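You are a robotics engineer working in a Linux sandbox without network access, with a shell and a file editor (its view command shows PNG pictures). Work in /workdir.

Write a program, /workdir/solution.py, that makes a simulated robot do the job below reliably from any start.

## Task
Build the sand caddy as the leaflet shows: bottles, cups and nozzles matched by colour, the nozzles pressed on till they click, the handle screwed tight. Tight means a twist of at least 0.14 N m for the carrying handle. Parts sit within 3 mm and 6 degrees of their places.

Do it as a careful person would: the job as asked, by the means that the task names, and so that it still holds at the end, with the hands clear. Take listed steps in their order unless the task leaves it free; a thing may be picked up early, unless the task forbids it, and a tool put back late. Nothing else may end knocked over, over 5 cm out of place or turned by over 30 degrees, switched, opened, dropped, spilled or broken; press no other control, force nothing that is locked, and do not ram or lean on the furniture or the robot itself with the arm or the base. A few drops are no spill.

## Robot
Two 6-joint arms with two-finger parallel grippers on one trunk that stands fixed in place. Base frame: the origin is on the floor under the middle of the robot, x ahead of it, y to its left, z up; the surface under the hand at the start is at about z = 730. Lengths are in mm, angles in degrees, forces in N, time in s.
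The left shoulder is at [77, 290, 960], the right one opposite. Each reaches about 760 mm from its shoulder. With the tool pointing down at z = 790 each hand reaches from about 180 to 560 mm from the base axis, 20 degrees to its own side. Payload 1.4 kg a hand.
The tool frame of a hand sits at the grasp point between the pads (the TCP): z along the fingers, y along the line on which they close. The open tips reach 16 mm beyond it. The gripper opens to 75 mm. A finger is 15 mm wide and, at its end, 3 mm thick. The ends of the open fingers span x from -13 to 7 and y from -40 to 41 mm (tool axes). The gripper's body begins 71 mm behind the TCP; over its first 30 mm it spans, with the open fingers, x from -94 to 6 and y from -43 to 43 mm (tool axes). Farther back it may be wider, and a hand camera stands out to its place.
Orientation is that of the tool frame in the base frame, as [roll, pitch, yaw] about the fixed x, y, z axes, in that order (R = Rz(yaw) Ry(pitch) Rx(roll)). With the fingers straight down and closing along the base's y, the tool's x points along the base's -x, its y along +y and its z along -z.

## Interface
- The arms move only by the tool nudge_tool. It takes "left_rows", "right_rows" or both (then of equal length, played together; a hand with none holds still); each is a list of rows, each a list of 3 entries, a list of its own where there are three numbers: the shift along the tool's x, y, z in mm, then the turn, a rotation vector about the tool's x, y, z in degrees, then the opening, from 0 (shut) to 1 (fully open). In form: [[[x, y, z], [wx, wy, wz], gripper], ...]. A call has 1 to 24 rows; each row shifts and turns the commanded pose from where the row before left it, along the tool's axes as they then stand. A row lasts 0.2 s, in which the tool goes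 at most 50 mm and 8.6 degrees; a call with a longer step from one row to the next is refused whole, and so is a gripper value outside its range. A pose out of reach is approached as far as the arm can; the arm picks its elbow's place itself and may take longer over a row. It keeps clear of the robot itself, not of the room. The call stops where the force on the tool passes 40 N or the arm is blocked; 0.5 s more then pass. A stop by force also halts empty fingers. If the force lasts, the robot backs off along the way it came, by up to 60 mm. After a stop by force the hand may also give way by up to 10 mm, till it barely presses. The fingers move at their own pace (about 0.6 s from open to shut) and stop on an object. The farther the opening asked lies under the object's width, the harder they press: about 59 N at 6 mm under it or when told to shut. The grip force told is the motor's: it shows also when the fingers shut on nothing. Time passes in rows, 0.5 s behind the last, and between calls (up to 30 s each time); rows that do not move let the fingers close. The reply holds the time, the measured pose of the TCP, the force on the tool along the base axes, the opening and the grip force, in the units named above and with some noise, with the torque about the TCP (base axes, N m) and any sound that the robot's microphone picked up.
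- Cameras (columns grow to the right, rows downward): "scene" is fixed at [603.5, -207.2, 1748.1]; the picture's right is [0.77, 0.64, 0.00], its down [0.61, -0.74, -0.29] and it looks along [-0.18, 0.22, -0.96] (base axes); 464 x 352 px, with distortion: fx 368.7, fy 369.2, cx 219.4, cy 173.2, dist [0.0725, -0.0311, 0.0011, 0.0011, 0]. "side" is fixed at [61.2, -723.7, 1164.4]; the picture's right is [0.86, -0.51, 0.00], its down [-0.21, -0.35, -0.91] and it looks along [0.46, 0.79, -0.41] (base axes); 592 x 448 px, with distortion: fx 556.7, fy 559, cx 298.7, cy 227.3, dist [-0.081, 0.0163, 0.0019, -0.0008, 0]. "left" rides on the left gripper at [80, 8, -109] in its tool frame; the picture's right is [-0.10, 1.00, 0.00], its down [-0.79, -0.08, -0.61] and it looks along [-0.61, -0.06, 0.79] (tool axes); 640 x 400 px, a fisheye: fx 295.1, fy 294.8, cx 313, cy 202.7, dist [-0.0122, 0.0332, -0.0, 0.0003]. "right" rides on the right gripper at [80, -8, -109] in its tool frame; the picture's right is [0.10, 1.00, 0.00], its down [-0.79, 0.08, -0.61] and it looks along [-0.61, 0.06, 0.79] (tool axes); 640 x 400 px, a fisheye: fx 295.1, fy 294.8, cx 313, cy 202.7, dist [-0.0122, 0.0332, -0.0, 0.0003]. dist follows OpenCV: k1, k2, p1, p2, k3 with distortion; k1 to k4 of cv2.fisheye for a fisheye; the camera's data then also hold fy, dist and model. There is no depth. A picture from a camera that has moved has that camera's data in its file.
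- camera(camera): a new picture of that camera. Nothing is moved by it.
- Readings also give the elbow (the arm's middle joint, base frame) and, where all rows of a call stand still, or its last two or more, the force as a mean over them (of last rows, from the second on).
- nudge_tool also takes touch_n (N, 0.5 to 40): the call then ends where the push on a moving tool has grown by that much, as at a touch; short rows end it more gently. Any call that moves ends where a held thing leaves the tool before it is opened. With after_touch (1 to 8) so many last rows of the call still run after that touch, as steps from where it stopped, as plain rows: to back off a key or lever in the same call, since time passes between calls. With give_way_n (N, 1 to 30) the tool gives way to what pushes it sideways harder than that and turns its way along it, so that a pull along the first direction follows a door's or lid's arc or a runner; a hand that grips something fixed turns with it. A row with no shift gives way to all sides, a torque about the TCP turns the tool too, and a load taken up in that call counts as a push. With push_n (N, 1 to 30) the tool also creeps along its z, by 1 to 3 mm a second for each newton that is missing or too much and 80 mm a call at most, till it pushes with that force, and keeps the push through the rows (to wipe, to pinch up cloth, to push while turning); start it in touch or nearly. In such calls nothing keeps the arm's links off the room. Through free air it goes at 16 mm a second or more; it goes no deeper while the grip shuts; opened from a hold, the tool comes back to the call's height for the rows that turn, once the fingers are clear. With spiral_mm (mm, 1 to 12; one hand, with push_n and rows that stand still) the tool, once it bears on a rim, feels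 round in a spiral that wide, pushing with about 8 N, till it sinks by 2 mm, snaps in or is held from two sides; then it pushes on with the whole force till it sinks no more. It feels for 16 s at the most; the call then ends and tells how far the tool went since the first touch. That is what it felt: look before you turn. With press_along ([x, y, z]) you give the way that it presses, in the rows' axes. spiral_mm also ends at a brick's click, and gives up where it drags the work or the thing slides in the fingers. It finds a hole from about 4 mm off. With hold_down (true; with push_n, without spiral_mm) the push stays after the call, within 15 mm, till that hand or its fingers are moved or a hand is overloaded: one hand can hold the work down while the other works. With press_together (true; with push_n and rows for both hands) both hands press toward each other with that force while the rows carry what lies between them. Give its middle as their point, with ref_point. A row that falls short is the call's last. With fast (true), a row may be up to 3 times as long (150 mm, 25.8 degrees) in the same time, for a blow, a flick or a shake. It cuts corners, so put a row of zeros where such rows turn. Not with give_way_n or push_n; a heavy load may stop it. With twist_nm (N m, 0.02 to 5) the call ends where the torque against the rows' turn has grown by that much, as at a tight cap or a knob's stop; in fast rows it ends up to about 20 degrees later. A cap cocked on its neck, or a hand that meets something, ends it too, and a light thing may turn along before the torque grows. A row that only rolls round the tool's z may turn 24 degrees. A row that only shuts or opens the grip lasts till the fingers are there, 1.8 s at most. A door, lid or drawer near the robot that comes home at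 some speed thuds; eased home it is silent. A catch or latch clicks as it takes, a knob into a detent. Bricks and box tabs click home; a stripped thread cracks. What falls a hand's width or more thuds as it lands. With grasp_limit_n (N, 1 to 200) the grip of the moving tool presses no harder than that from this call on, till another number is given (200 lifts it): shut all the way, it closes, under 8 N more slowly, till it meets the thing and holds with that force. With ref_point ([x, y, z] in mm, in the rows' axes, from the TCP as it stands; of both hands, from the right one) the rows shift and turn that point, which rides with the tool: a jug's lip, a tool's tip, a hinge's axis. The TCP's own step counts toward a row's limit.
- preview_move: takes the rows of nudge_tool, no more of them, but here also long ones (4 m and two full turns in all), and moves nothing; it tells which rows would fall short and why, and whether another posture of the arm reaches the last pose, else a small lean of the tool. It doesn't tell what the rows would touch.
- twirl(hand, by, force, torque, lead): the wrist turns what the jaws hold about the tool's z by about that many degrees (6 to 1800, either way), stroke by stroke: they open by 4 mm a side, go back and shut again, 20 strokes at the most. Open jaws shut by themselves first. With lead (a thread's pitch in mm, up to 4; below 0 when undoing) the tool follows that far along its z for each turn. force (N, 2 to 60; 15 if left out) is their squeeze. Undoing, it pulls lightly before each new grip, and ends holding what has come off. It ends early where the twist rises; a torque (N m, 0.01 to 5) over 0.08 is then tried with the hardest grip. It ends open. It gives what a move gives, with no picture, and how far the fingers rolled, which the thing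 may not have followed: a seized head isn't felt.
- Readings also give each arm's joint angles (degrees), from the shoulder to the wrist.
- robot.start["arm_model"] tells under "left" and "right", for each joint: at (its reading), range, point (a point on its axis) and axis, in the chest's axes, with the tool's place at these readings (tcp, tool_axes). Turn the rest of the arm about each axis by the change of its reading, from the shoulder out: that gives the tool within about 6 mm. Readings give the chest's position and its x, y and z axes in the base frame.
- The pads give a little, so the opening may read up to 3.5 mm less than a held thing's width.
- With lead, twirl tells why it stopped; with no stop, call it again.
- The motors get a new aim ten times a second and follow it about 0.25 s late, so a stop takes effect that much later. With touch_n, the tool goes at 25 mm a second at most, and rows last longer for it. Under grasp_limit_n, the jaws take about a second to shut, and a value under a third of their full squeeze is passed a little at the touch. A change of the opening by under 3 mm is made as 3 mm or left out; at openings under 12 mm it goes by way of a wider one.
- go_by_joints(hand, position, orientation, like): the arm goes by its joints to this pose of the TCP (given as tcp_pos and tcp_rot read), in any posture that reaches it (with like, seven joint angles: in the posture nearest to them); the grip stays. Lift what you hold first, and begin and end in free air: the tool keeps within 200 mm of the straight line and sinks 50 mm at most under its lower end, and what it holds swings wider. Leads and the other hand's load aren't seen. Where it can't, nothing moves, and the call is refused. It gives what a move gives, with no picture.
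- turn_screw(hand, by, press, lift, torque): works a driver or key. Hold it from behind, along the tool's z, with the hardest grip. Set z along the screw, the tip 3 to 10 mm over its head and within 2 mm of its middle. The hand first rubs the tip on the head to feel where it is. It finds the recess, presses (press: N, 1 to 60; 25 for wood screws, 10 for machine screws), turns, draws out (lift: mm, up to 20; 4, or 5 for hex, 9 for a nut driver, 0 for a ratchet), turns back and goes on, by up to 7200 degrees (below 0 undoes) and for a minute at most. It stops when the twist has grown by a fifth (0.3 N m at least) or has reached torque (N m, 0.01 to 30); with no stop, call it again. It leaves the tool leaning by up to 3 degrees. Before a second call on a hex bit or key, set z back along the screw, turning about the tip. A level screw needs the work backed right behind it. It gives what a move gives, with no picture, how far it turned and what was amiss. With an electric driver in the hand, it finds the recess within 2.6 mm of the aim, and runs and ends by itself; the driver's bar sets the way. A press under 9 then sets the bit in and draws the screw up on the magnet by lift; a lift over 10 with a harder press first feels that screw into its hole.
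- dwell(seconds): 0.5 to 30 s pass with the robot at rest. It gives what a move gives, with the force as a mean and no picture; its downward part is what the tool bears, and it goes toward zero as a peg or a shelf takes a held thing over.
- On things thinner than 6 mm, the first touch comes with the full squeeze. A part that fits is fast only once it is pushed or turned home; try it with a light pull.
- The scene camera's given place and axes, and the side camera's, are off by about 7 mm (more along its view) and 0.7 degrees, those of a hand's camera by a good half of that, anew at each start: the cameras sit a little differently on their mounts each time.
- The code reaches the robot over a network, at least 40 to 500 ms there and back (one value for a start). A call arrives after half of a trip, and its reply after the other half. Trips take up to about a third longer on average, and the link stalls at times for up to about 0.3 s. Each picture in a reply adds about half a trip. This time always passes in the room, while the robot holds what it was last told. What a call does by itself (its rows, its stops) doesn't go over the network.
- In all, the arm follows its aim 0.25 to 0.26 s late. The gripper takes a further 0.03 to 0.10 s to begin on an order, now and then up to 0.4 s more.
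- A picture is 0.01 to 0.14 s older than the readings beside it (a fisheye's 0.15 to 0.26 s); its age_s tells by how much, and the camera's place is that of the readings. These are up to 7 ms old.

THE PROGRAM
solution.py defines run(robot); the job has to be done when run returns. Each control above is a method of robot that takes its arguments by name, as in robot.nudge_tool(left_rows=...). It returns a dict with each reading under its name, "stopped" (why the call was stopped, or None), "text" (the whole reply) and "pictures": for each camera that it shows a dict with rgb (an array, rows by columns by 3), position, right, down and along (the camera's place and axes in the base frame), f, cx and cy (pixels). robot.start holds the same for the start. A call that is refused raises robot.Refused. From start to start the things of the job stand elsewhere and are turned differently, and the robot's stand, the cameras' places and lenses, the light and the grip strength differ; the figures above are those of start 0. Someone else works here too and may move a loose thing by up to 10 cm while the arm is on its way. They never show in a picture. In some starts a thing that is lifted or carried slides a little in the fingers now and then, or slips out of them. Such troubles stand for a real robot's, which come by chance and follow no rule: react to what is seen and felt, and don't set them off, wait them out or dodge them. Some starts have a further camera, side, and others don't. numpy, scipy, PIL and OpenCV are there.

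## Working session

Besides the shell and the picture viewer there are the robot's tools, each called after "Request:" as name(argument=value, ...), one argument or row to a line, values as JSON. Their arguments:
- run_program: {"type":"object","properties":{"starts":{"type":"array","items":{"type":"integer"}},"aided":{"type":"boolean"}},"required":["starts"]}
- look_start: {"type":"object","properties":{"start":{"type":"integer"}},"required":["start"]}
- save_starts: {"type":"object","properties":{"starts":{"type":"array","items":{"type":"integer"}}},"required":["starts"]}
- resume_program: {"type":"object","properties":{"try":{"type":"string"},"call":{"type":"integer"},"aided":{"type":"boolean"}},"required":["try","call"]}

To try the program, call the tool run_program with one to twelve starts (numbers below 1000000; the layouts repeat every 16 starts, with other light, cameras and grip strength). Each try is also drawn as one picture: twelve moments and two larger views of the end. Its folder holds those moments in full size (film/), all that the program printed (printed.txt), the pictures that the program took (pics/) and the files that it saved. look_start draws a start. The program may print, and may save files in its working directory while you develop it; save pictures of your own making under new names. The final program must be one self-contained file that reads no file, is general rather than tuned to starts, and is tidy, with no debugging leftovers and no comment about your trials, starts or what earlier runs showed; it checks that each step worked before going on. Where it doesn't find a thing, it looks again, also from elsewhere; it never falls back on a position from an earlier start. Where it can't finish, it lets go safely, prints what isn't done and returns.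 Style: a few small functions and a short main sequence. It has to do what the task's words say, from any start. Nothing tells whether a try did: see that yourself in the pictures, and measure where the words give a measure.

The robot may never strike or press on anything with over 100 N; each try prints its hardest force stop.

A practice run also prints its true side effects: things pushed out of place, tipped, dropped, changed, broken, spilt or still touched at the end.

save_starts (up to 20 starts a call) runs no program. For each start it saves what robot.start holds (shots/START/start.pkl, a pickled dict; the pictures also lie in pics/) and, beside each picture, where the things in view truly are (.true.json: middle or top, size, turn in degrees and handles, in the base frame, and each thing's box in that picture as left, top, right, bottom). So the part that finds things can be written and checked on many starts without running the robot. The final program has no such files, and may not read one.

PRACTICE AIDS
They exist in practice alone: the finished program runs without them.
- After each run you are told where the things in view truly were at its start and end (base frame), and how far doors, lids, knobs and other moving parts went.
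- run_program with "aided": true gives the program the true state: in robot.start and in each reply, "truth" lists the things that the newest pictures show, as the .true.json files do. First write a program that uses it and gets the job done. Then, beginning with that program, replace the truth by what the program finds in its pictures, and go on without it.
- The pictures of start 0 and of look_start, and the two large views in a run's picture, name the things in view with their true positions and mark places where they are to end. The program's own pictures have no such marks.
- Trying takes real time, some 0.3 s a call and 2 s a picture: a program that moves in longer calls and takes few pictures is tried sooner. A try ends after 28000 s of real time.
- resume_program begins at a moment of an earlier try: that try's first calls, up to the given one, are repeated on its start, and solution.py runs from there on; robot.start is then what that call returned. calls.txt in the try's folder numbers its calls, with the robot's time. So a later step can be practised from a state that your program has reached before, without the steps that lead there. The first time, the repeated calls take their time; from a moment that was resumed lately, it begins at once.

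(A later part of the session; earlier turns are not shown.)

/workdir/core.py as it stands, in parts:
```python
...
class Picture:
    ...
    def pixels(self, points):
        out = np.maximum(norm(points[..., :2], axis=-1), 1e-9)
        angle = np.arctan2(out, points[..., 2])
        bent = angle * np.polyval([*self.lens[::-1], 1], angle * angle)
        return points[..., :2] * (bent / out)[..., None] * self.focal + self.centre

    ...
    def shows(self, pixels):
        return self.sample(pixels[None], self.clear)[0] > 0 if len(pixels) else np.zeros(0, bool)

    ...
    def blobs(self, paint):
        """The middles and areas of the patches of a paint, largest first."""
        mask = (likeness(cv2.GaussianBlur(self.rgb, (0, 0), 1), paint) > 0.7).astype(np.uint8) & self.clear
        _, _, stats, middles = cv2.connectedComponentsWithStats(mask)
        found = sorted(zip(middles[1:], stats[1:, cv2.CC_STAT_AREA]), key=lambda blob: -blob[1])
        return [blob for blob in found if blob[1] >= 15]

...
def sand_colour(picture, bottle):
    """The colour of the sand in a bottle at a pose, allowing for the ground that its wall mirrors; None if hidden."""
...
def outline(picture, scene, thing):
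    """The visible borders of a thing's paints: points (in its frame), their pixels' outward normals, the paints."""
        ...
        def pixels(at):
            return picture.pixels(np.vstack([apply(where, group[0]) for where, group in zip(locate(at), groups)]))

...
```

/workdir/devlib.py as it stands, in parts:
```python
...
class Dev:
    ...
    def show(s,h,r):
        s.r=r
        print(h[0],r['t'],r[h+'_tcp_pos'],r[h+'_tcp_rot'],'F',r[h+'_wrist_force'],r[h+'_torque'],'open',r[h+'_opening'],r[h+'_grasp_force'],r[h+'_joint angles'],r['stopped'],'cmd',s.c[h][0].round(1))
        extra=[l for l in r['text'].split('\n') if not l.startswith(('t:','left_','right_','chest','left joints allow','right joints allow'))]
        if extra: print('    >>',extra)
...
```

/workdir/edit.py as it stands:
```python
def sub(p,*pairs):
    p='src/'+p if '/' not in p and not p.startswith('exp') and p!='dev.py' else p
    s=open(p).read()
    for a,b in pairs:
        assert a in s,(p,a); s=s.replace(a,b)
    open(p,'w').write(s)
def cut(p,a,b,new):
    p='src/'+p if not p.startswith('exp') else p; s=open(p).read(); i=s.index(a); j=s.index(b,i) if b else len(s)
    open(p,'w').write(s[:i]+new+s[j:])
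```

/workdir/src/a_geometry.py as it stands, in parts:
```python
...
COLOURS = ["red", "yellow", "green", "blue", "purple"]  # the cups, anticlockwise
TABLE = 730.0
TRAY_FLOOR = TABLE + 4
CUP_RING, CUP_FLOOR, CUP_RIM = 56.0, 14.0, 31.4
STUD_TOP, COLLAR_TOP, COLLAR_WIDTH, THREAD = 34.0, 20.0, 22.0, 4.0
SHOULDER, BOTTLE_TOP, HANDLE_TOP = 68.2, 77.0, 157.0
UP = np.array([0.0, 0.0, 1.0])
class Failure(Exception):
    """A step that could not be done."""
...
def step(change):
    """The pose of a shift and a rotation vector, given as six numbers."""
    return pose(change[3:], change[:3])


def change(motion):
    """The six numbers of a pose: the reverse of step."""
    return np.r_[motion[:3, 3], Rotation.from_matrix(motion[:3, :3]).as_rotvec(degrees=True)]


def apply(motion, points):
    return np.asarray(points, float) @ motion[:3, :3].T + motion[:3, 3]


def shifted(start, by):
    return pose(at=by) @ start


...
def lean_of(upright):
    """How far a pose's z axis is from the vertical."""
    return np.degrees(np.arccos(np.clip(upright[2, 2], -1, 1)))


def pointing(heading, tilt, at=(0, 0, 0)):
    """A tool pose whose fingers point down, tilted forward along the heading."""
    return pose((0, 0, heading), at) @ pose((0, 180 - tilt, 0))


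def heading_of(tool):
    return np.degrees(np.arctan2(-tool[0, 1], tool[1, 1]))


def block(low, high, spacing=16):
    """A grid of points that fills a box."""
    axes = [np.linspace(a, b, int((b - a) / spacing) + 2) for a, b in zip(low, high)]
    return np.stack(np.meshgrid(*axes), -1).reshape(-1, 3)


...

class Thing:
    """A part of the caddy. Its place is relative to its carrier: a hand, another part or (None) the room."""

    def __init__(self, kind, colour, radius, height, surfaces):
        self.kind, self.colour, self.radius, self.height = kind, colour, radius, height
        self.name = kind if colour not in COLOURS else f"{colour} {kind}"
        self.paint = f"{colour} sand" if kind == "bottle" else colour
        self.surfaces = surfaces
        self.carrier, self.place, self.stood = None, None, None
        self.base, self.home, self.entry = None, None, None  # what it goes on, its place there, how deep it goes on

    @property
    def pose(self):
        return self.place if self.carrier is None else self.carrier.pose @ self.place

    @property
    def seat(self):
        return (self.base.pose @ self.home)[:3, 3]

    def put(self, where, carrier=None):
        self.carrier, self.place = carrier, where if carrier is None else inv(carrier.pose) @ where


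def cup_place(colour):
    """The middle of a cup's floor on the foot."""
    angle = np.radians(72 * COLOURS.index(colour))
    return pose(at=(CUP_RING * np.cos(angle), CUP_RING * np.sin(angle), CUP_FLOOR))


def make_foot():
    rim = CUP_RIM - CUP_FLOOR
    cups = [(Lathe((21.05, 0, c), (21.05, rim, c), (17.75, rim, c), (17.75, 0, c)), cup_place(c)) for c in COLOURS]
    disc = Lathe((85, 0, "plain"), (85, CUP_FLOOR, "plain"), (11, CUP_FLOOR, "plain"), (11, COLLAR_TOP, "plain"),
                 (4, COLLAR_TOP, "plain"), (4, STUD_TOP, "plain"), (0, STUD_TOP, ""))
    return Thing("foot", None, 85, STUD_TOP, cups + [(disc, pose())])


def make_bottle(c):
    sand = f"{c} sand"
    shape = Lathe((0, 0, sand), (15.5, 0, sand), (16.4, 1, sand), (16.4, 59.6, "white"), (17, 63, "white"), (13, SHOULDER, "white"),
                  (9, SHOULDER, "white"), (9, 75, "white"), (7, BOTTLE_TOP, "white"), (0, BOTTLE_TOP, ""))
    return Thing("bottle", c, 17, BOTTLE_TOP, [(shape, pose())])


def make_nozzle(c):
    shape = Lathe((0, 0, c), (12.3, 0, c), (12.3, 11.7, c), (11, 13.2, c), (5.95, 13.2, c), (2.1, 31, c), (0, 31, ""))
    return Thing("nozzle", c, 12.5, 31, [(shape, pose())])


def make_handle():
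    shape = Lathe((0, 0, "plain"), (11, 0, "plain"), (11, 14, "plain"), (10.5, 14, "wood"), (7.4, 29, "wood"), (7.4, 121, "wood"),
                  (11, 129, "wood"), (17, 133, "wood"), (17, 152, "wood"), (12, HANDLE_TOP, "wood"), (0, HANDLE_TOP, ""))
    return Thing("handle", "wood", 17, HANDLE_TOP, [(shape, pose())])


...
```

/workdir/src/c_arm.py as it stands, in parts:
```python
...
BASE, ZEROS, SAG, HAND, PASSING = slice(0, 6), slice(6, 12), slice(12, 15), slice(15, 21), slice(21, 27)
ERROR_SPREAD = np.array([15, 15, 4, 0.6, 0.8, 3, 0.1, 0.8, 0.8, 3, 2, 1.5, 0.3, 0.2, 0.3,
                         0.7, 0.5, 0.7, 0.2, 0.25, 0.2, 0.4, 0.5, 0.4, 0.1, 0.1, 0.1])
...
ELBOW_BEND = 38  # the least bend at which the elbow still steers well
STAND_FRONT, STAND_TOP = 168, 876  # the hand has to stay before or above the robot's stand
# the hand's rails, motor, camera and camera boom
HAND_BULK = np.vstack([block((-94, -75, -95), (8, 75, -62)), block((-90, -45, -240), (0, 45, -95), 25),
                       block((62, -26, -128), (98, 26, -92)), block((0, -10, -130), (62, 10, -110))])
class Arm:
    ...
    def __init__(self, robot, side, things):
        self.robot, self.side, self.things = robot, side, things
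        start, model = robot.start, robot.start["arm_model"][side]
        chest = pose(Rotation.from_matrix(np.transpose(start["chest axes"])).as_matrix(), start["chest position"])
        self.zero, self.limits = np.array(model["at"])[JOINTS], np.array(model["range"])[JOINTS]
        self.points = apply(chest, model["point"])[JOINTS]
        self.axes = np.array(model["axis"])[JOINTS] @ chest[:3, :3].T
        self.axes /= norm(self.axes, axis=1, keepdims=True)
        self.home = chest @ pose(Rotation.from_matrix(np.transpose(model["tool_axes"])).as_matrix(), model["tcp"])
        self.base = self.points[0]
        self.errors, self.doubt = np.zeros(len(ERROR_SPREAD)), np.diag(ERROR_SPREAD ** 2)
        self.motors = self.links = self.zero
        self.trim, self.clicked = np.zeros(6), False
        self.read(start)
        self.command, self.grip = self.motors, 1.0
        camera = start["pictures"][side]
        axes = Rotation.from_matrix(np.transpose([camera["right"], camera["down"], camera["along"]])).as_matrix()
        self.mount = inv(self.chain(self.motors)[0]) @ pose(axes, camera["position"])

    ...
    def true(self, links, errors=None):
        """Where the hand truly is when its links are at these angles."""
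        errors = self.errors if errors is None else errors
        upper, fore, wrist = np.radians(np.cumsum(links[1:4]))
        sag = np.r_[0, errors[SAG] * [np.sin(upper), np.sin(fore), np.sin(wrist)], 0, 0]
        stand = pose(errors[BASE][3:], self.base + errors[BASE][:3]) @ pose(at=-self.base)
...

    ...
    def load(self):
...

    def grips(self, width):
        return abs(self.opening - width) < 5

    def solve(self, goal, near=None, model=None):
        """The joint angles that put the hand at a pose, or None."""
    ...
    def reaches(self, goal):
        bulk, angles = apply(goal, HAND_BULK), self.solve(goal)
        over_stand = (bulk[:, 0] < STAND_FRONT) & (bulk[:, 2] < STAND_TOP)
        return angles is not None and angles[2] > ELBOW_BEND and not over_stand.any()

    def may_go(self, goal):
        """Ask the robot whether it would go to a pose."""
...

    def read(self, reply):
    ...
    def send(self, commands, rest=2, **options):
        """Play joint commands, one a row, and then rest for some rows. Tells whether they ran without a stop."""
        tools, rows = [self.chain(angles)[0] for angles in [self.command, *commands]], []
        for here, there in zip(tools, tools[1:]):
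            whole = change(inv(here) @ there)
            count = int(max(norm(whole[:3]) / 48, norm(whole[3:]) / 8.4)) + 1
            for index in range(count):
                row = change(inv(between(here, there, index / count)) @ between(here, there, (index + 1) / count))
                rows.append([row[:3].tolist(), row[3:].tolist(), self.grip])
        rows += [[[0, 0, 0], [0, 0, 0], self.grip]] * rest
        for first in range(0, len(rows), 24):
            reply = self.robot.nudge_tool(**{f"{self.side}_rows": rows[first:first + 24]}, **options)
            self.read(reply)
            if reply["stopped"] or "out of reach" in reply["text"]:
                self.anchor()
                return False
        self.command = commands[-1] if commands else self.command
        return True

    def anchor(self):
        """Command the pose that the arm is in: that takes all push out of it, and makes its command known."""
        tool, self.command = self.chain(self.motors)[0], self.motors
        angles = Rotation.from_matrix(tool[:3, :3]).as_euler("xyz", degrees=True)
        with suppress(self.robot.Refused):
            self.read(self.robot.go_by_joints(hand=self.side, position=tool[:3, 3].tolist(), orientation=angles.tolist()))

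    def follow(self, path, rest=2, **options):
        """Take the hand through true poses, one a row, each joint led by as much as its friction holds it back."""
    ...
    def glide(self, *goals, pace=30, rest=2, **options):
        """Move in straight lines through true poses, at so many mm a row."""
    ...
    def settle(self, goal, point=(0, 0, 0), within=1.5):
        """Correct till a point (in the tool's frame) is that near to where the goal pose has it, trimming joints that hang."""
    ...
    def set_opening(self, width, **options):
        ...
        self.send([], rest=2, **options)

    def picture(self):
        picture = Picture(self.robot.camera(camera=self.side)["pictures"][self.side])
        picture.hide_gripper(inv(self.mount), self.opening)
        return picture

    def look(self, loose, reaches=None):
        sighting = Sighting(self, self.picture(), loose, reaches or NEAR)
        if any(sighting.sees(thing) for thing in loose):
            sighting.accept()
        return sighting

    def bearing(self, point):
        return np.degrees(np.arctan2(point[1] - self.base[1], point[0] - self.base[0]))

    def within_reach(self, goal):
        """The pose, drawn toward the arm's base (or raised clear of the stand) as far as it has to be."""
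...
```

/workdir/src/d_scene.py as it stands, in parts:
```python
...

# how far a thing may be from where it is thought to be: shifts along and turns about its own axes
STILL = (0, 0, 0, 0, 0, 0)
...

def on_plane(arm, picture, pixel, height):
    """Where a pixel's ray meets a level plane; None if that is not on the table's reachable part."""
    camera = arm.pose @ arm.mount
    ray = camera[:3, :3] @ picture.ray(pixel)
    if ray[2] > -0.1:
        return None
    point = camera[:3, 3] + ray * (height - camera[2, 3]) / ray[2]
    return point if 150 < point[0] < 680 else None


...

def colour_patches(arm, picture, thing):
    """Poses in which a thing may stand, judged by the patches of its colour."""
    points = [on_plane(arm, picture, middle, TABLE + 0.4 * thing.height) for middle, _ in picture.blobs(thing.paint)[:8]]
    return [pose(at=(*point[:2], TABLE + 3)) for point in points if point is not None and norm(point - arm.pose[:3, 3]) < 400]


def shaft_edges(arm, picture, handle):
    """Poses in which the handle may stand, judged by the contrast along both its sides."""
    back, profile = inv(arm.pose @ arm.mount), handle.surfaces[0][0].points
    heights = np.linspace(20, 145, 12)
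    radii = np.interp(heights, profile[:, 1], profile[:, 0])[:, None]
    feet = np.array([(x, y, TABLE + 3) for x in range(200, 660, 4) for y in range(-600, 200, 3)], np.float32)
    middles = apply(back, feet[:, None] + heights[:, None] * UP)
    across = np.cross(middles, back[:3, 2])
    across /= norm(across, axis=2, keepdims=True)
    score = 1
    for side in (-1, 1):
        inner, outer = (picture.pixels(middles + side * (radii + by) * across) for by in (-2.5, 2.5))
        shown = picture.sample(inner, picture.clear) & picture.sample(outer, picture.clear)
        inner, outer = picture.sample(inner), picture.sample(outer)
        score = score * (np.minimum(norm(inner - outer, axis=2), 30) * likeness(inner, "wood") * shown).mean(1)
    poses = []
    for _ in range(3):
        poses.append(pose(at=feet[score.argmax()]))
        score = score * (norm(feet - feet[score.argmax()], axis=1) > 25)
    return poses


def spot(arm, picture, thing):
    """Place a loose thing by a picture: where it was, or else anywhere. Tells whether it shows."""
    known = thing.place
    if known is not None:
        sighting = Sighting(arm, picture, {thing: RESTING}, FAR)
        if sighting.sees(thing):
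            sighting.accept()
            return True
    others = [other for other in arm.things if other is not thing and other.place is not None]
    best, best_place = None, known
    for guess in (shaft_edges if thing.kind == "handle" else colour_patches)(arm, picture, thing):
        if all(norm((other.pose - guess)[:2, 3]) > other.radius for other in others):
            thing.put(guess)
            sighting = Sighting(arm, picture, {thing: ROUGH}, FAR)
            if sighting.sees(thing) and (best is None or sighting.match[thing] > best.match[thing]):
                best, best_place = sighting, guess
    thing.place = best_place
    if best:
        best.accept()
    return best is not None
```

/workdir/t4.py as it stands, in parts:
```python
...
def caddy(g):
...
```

```bash
cd /workdir && cp -r src src_v2 && grep '!!' runs/021_start1/dev.txt | head; grep -A6 'left the tool' runs/021_start1/dev.txt | cut -c1-200 | head -20; python3 - <<'E'
from edit import *
cut('a_geometry.py','class Thing:','def cup_place','''class Thing:
    """A part of the caddy. Its place is relative to its carrier: a hand, another part or (None) the room."""

    def __init__(self, kind, colour, surfaces, leans=()):
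        self.kind, self.surfaces, self.profile = kind, surfaces, surfaces[0][0].points
        self.colour, self.name = colour, f"{colour} {kind}" if colour in COLOURS else kind
        self.paint = f"{colour} sand" if kind == "bottle" else colour
        self.radius, self.height = self.profile.max(0)
        self.width = COLLAR_WIDTH if kind == "foot" else 2 * self.radius  # where the fingers take it
        self.leans, self.upset = leans, False  # how it can lie, and whether it may have fallen over
        self.carrier, self.place = None, None
        self.base, self.home, self.entry = None, None, None  # what it goes on, its place there, how deep it goes on

    @property
    def pose(self):
        return self.place if self.carrier is None else self.carrier.pose @ self.place

    @property
    def middle(self):
        return apply(self.pose, UP * self.height / 2)

    @property
    def seat(self):
        return (self.base.pose @ self.home)[:3, 3]

    def put(self, where, carrier=None):
        self.carrier, self.place = carrier, where if carrier is None else inv(carrier.pose) @ where

    def resting(self, point, lean=0, heading=0, floor=TABLE + 3):
        """Its pose when it touches the floor with its middle over a point, leaning along a heading."""
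        turn = pose((0, 0, heading)) @ pose((0, lean, 0))
        lowest = (self.profile @ [-abs(turn[2, 0]), turn[2, 2]]).min()
        return shifted(turn, (*(point[:2] - turn[:2, 2] * self.height / 2), floor - lowest))


''')
sub('a_geometry.py',
('return Thing("foot", None, 85, STUD_TOP, cups + [(disc, pose())])','return Thing("foot", None, [(disc, pose()), *cups])'),
('return Thing("bottle", c, 17, BOTTLE_TOP, [(shape, pose())])','return Thing("bottle", c, [(shape, pose())], (90,))'),
('return Thing("nozzle", c, 12.5, 31, [(shape, pose())])','return Thing("nozzle", c, [(shape, pose())], (90, 118))'),
('return Thing("handle", "wood", 17, HANDLE_TOP, [(shape, pose())])','return Thing("handle", "wood", [(shape, pose())], (87.4,))'),
('TRAY_FLOOR = TABLE + 4\n',''))

sub('c_arm.py',
('STAND_FRONT, STAND_TOP = 168, 876  # the hand has to stay before or above the robot\'s stand\n',
 'STAND_FRONT, STAND_TOP = 168, 876  # the hand has to stay before or above the robot\'s stand\nTRAYS_FRONT, TRAYS_TOP = 345, TABLE + 19  # and, but for its fingers, before or above the trays\n'),
('''        self.trim, self.clicked = np.zeros(6), False
''','''        self.trim, self.clicked, self.other = np.zeros(6), False, None
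'''),
('''    def grips(self, width):
        return abs(self.opening - width) < 5
''','''    def grips(self, thing):
        return abs(self.opening - thing.width) < 5
'''),
('''        over_stand = (bulk[:, 0] < STAND_FRONT) & (bulk[:, 2] < STAND_TOP)
        return angles is not None and angles[2] > ELBOW_BEND and not over_stand.any()
''','''        floor = np.select([bulk[:, 0] < STAND_FRONT, bulk[:, 0] > TRAYS_FRONT], [STAND_TOP, TRAYS_TOP], TABLE + 4)
        return angles is not None and angles[2] > ELBOW_BEND and (bulk[:, 2] > floor).all()
'''),
('''        for first in range(0, len(rows), 24):
            reply = self.robot.nudge_tool(**{f"{self.side}_rows": rows[first:first + 24]}, **options)
            self.read(reply)
            if reply["stopped"] or "out of reach" in reply["text"]:
                self.anchor()
                return False
        self.command = commands[-1] if commands else self.command
        return True
''','''        self.command = commands[-1] if commands else self.command
        for first in range(0, len(rows), 24):
            reply = self.robot.nudge_tool(**{f"{self.side}_rows": rows[first:first + 24]}, **options)
            self.read(reply)
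            if stopped := reply["stopped"] or "out of reach" in reply["text"]:
                self.anchor()
                break
        if self.load and not self.grips(self.load):
            raise Failure(f"the {self.load.name} has slipped out of the fingers")
        return not stopped
'''),
('''    def picture(self):
        picture =''','''    def picture(self):
        """A picture from the hand's camera, once the arm has come to rest."""
        for _ in range(5):
            before = self.pose
            self.send([], rest=1)
            if norm(change(inv(before) @ self.pose)) < 1:
                break
        picture ='''),
('''    def look(self, loose, reaches=None):
        sighting = Sighting(self, self.picture(), loose, reaches or NEAR)
        if any(sighting.sees(thing) for thing in loose):
            sighting.accept()
        return sighting

''',''))

cut('d_scene.py','# how far a thing may be','def on_plane','''# how far a thing may be from where it is thought to be: shifts and turns (a carried thing's in its own axes)
STILL = (0, 0, 0, 0, 0, 0)
RESTING, LYING = (2, 2, 0.5, 0, 0, 0), (2, 2, 1, 1, 1, 4)
ROUGH, LYING_ROUGH = (12, 12, 2, 0, 0, 0), (12, 12, 2, 3, 3, 20)
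FOOT_RESTING, FOOT_ROUGH = (1.5, 1.5, 0, 0, 0, 1), (12, 12, 0, 0, 0, 8)
SEATED, HELD, SLID = (0.8, 0.8, 0, 0, 0, 0), (2, 0.5, 1, 1, 2, 0), (5, 1, 5, 2, 8, 0)
# what counts as seen: the least number of border points, and the share of them that has to lie on edges
SEEN = {"foot": (100, 0.55), "bottle": (55, 0.42), "nozzle": (25, 0.6), "handle": (70, 0.55)}
NEAR, FAR = (6, 4, 2.5, 2), (16, 11, 7, 4, 2.5, 2)  # how many pixels an edge is sought from its border, round by round


class Sighting:
    """One picture fitted with the arm's errors and the places of some things ({thing: spread}) as unknowns.

    The first of these things is the one sought; with a guess, the fit takes it from that place.
    """

    def __init__(self, arm, picture, loose, reaches=NEAR, guess=None):
        self.arm, self.sought = arm, next(iter(loose))
        self.loose = {thing: np.flatnonzero(spread) for thing, spread in loose.items()}
        self.before = {thing: thing.place for thing in arm.things if thing.place is not None}
        if guess is not None:
            self.before[self.sought] = guess
        spreads = np.concatenate([np.array(spread, float)[self.loose[thing]] for thing, spread in loose.items()])
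        mean = np.r_[arm.errors, 0 * spreads]
        covariance = np.diag(np.r_[0 * arm.errors, spreads ** 2])
        covariance[:len(arm.errors), :len(arm.errors)] = arm.doubt
        mean[PASSING] = covariance[PASSING] = covariance[:, PASSING] = 0
        covariance[PASSING, PASSING] = np.diag(ERROR_SPREAD[PASSING] ** 2)

        def borders(x):
            scene = dict(zip(self.before, self.in_camera(x, self.before)))
            return [outline(picture, scene, thing) for thing in loose]

        self.x, self.covariance, counts = fit(picture, borders, lambda x: self.in_camera(x, loose), mean, covariance, reaches)
        self.match = {thing: matched / max(shown, SEEN[thing.kind][0]) for thing, (shown, matched) in zip(loose, counts)}
        for thing, where in zip(loose, self.in_camera(self.x, loose)):
            if thing.kind == "bottle" and thing.carrier is None and sand_colour(picture, where) != thing.colour:
                self.match[thing] = 0
        self.score = self.match[self.sought]

    def places(self, x):
        places, first = dict(self.before), len(self.arm.errors)
        for thing, free in self.loose.items():
            move = np.zeros(6)
            move[free] = x[first:first + len(free)]
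            middle = places[thing] @ pose(at=UP * thing.height / 2)
            axes = middle if thing.carrier else pose(at=middle[:3, 3])
            places[thing], first = axes @ step(move) @ inv(axes) @ places[thing], first + len(free)
        return places

    def in_camera(self, x, things):
        hand, places = self.arm.true(self.arm.links, x[:len(self.arm.errors)]), self.places(x)

        def where(thing):
            if not isinstance(thing, Thing):
                return hand if thing is self.arm else pose() if thing is None else thing.pose
            return where(thing.carrier) @ places[thing]

        back = inv(hand @ self.arm.mount)
        return [back @ where(thing) for thing in things]

    def sees(self, thing):
        return self.match[thing] > SEEN[thing.kind][1]

    def accept(self):
        """Take over the fit if it shows the thing sought. Tells whether it does."""
        if self.sees(self.sought):
            count, places = len(self.arm.errors), self.places(self.x)
            for thing in filter(self.sees, self.loose):
                thing.place = places[thing]
            self.arm.errors, self.arm.doubt = self.x[:count], self.covariance[:count, :count]
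        return self.sees(self.sought)


def best_of(sightings):
    return max(sightings, key=lambda sighting: sighting.score)


''')
cut('d_scene.py','def colour_patches','def shaft_edges','''def colour_patches(arm, picture, thing):
    """Poses in which a thing may stand or, if it is upset, lie: judged by the patches of its colour."""
    poses = []
    for middle, _ in picture.blobs(thing.paint)[:8]:
        for lean in (0, *thing.leans) if thing.upset else (0,):
            point = on_plane(arm, picture, middle, TABLE + (thing.radius if lean else 0.4 * thing.height))
            if point is not None and norm(point - arm.pose[:3, 3]) < 400:
                poses += [thing.resting(point, lean, heading) for heading in range(0, 360, 30 if lean else 360)]
    return poses


''')
cut('d_scene.py','def spot(',None,'''def lies(place):
    return lean_of(place) > 45


def spot(arm, picture, thing):
    """Place a loose thing by a picture: where it was, or else anywhere. Tells whether it shows."""
    if thing.place is not None and Sighting(arm, picture, {thing: LYING if lies(thing.place) else RESTING}, FAR).accept():
        return True
    others = [other for other in arm.things if other is not thing and other.place is not None]
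    guesses = [guess for guess in (shaft_edges if thing.kind == "handle" else colour_patches)(arm, picture, thing)
               if all(norm((other.middle - apply(guess, UP * thing.height / 2))[:2]) > other.radius for other in others)]
    if thing.upset:
        guesses.append(thing.base.pose @ thing.home)
    sightings = [Sighting(arm, picture, {thing: LYING_ROUGH if lies(guess) else ROUGH}, FAR, guess) for guess in guesses]
    return bool(sightings) and best_of(sightings).accept()


def survey(arm, wanted):
    """Place the wanted things, and the other loose parts in view, by a new picture. Returns the ones that show."""
    picture, back = arm.picture(), inv(arm.pose @ arm.mount)
    loose = [thing for thing in arm.things if thing.base and thing.carrier is None]
    in_view = [thing for thing in loose if thing.place is not None and thing not in wanted
               and picture.shows(picture.pixels(apply(back, [thing.middle])))[0] and norm(apply(back, thing.middle)) < 400]
    return [thing for thing in [*wanted, *in_view] if spot(arm, picture, thing)]


''')
E
cat > src/e_handling.py <<'E'
# ---------------------------------------------------------------- moving among the things

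BLADE = np.linspace(FINGER, np.roll(FINGER, 1, axis=0), 4).reshape(-1, 3)
GRIP_HEIGHT = {"bottle": 58, "nozzle": 21, "handle": 146}  # where the grasp point goes, above a standing thing's bottom
PINCHED = {"bottle": 54, "nozzle": 6, "handle": 143}  # where along its axis the pads take it
LIFT = {"bottle": (90, 85), "nozzle": (40, 45), "handle": (25, 105)}  # the room needed above where it stood and its seat
RIGHTING = {"bottle": 14, "nozzle": 38, "handle": 0}  # a lean from which it falls back onto its bottom
SLACK = 18  # how much wider than a thing the fingers open


def clearance(arm, tool, opening, ignored=None):
    """How far the hand at a pose, with its load, stays from the other things."""
    blade = BLADE + [0, opening / 2, 0]
    points = [HAND_BULK, blade, blade * [1, -1, 1]]
    if arm.load:
        half = 0.8 * arm.load.radius
        points.append(apply(arm.load.place, block((-half, -half, 0), (half, half, arm.load.height))))
    points, least = apply(tool, np.vstack(points)), np.inf
    for thing in arm.things:
        if thing.place is not None and thing.carrier is not arm and thing is not ignored:
            local = apply(inv(thing.pose), points)
            gaps = np.c_[norm(local[:, :2], axis=1) - thing.radius, np.maximum(local[:, 2] - thing.height, -local[:, 2])]
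            least = min(least, (norm(np.maximum(gaps, 0), axis=1) + np.minimum(gaps.max(1), 0)).min())
    return least


def cross_over(arm, goal, floor):
    """Go up, across and down to a pose, as low as the things on the way allow, but not under the floor."""
    start = arm.pose
    for height in np.arange(max(start[2, 3], goal[2, 3], floor), TABLE + 340, 15):
        ends = [arm.within_reach(shifted(end, UP * (height - end[2, 3]))) for end in (start, goal)]
        first, last = (arm.solve(end) for end in ends)
        gaps = [clearance(arm, arm.true(angles), arm.opening) for angles in np.linspace(first, last, 25)]
        if min(gaps) >= min(20, gaps[0] - 2, gaps[-1] - 2) > 5:
            break
    count = int(max(norm((ends[1] - ends[0])[:3, 3]) / 26, np.abs(last - first).max() / 4.5)) + 1
    eased = (1 - np.cos(np.linspace(0, np.pi, count + 1))) / 2
    if not arm.glide(*[arm.true(first + (last - first) * part) for part in eased], goal, pace=44):
        raise Failure(f"the {arm.side} hand was stopped on its way")


def park(arm):
    berth = pointing(0, 10, (300, 1.1 * arm.base[1], TABLE + 240))
    if norm(change(inv(berth) @ arm.pose)) > 30:
        cross_over(arm, berth, TABLE + 240)


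def travel(arm, goal, floor=TABLE):
    """Go to a pose, with the other arm out of the way."""
    park(arm.other)
    cross_over(arm, goal, floor)


def view(arm, point, height, tilt=15, turn=0):
    """A hand pose at a height above the table from which the camera looks at a point just beyond the fingertips."""
    tool = pointing(arm.bearing(point) + turn, tilt, (*point[:2], TABLE + height))
    return arm.within_reach(shifted(tool, tool[:3, 0] * [1, 1, 0] * 0.35 * height))


def search(arm, *wanted):
    """Look over the table from one place after another, the arm's own side first, till some things are found."""
    for looker in (arm, arm.other, arm, arm.other):
        for x, y in ((540, 310), (330, 330), (520, 130), (330, 130), (330, 520), (520, 490)):
            point = (x, np.sign(looker.base[1]) * y)
            travel(looker, view(looker, point, 225, 5, -looker.bearing(point)), TABLE + 225)
            found = survey(looker, wanted)
            wanted = [thing for thing in wanted if thing not in found]
            if not wanted:
                return
        for thing in wanted:
            thing.upset = True
    raise Failure(f"the {wanted[0].name} is nowhere to be seen")


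def clearest(arm, options, thing, rise, ignored=None):
    """Of (cost, pose) options for handling a thing, the best one to come down to: clear of others and within reach."""
    def worth(option):
        cost, tool = option
        return min(18, *(clearance(arm, shifted(tool, UP * up), thing.width + SLACK, ignored) for up in (0, 25, 50))) - cost

    for _, tool in sorted(options, key=worth, reverse=True):
        if arm.reaches(tool) and arm.reaches(shifted(tool, UP * rise)) and arm.may_go(tool):
            return tool
    raise Failure(f"the {arm.side} hand finds no way to reach with the {thing.name}")


def standing_grasps(arm, thing):
    """Grasps with their costs, which are high where the thing could not be put on its seat that way."""
    def placeable(tilt):
        over = thing.seat + UP * GRIP_HEIGHT[thing.kind]
        tools = (pointing(arm.bearing(over) + turn, tilt, over) for turn in (0, 40, -40, 80, -80))
        return any(arm.reaches(tool) and arm.reaches(shifted(tool, UP * LIFT[thing.kind][1])) for tool in tools)

    point = apply(thing.pose, UP * GRIP_HEIGHT[thing.kind])
    costs = {tilt: 0.3 * abs(tilt - 12) + (0 if placeable(tilt) else 20) for tilt in (-5, 3, 12, 18, 24, 30, 36)}
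    return [(cost + 0.05 * abs(turn), pointing(arm.bearing(point) + turn, tilt, point))
            for tilt, cost in costs.items() for turn in range(-80, 81, 20)]


def lying_grasps(thing):
    """Grasps across a lying thing with their costs, which are low where the hand has little to turn to stand it up."""
    point, (x, y, _) = apply(thing.pose, UP * PINCHED[thing.kind]), thing.pose[:3, 2]
    options = []
    for heading, way in ((np.degrees(np.arctan2(y, x)), -1), (np.degrees(np.arctan2(-y, -x)), 1)):
        for tilt in range(-32, 45, 4):
            for askew in (0, 15, -15, 30, -30):
                tool = pointing(heading + askew, tilt, point) @ pose(at=(0, 0, thing.radius - 21))
                options.append((0.2 * (44 - way * tilt + abs(askew)), tool))
    return options


def grip(arm, thing, grasp):
    """Go to a grasp and shut the fingers, which centres the thing between them. Tells whether they hold it."""
    arm.glide(grasp, pace=10)
    arm.settle(grasp, within=1.4)
    arm.set_opening(0)
    if not arm.grips(thing):
        arm.set_opening(thing.width + SLACK)
        return False
    seen, pinched = inv(arm.pose) @ thing.pose, UP * PINCHED[thing.kind]
    pitch = np.degrees(np.arctan2(seen[0, 2], seen[2, 2]))
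    thing.carrier, thing.place = arm, pose((0, pitch, 0), apply(seen, pinched) * [1, 0, 1]) @ pose(at=-pinched)
    return True


def let_go(arm, thing, place, carrier=None):
    thing.carrier, thing.place = carrier, place
    arm.set_opening(thing.width + SLACK)
    arm.glide(arm.within_reach(shifted(arm.pose, UP * (thing.height - GRIP_HEIGHT[thing.kind] + 36))))


def pick_up(arm, thing):
    """Look at a thing from near by and, if it is where it was, pick it up. Tells whether the hand has it."""
    planned, fallen = thing.pose, lies(thing.pose)
    options = lying_grasps(thing) if fallen else standing_grasps(arm, thing)
    grasp = clearest(arm, options, thing, 50 if fallen else LIFT[thing.kind][0], thing)
    arm.grip = (thing.width + SLACK) / 75
    travel(arm, shifted(grasp, UP * (thing.height - GRIP_HEIGHT[thing.kind] + 32)))
    if thing not in survey(arm, [thing]):
        thing.place = None
        return False
    ends = UP * [[0], [thing.height]]
    if norm(apply(thing.pose, ends) - apply(planned, ends), axis=1).max() > 12:
        return False
    moved = apply(thing.pose, UP * PINCHED[thing.kind]) - apply(planned, UP * PINCHED[thing.kind])
    if not grip(arm, thing, shifted(grasp, moved)):
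        thing.place, thing.upset = None, True
        return False
    arm.glide(shifted(arm.pose, UP * 25), pace=10, rest=0)
    return True


def set_down(arm, thing):
    """Put the held thing on the bare table: standing if the hand can turn that far, else lying handy for that."""
    righting, lying = RIGHTING[thing.kind], thing.leans[0]
    points = [np.array([x, np.sign(arm.base[1]) * y]) for x in (260, 295) for y in range(200, 540, 80)]
    options = [(0.2 * abs(lean), thing.resting(point, lean, arm.bearing(point) + turn, TABLE) @ inv(thing.place))
               for lean in {0, righting / 2, -righting / 2, righting, -righting, lying, -lying}
               for turn in (80, -80, 45, -45, 0) for point in points]
    tool = clearest(arm, options, thing, 50)
    travel(arm, shifted(tool, UP * 30), TABLE + 110)
    arm.glide(shifted(tool, -2 * UP), pace=4)
    where = tool @ thing.place
    let_go(arm, thing, where if lies(where) else thing.resting(thing.middle, floor=TABLE))


def take(arm, thing):
    """Get a thing upright into the hand that is nearer to it. Returns that arm."""
    for _ in range(10):
        if thing.place is None:
            search(arm, thing)
        if norm(thing.middle - arm.base) > norm(thing.middle - arm.other.base) + 60:
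            arm = arm.other
        if pick_up(arm, thing):
            if not lies(thing.pose):
                return arm
            set_down(arm, thing)
    raise Failure(f"the {thing.name} could not be taken")


def holding(thing, at, heading):
    """The hand pose that has the held thing upright with its bottom at a point."""
    hand = inv(thing.place)
    return pose((0, 0, heading - heading_of(hand)), at) @ hand
E
```

```text
   !! 20 preview_move None ['every row is in reach']
   !! 29 preview_move None ['every row is in reach']
   !! 30 preview_move None ['every row is in reach']
   !! 31 preview_move None ['every row is in reach']
   !! 32 nudge_tool stopped in row 5 (right hand): the held thing left the tool; the commanded pose is now the measured one ['stopped in row 5 (right hand): the held thing left the tool; the commanded pose is now the measured one']
   !! 34 preview_move None ['every row is in reach']
   !! 35 preview_move None ['every row is in reach']
   !! 36 preview_move None ['every row is in reach']
   !! 42 preview_move None ['every row is in reach']
   !! 47 preview_move None ['every row is in reach']
   !! 32 nudge_tool stopped in row 5 (right hand): the held thing left the tool; the commanded pose is now the measured one ['stopped in row 5 (right hand): the held thing left the tool; the commanded
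   !! 34 preview_move None ['every row is in reach']
   !! 35 preview_move None ['every row is in reach']
   !! 36 preview_move None ['every row is in reach']
   glide call 39 t 48.7 to [410.95 -24.88 825.57] miss [-12.95  -7.37 -46.94] dq [-0.03  5.26  2.05 -2.97 -1.21  0.07]
   glide call 40 t 51.1 to [353.08 -70.06 960.  ] miss [-2.21 -0.49 -3.78] dq [ 0.17 -0.05  0.94 -0.46  0.05  0.1 ]
   fit 9 call 41 foot:0.96/453 moved [-1.16 -1.06  0.18] pass [ 0.04 -0.    0.27] 0.1s
--
   !! 201 nudge_tool stopped in row 6 (left hand): the held thing left the tool; the commanded pose is now the measured one ['stopped in row 6 (left hand): the held thing left the tool; the commanded 
   glide call 202 t 224.9 to [354.3   30.13 883.86] miss [142.17 215.05  -6.2 ] dq [-37.08  11.17 -15.83   6.71  -0.63  -4.35]
PRINT Trying again: the left hand was stopped on its way
   glide call 203 t 226.7 to [461.57 308.35 955.  ] miss [-1.12  0.35 -2.58] dq [-0.11  0.44 -0.03  0.28 -0.11 -0.01]
   fit 50 call 204 yellow bottle:0.22/89 moved [11.09  1.28  0.37] pass [ 0.01 -0.    0.01] 0.1s
   fit 51 call 204 yellow bottle:0.09/77 moved [-6.84  4.61 -0.31] pass [-0.01 -0.01 -0.01] 0.1s
   fit 52 call 204 red bottle:0.78/85 moved [ 1.28 -1.54  0.12] pass [0.06 0.1  0.07] 0.1s
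```

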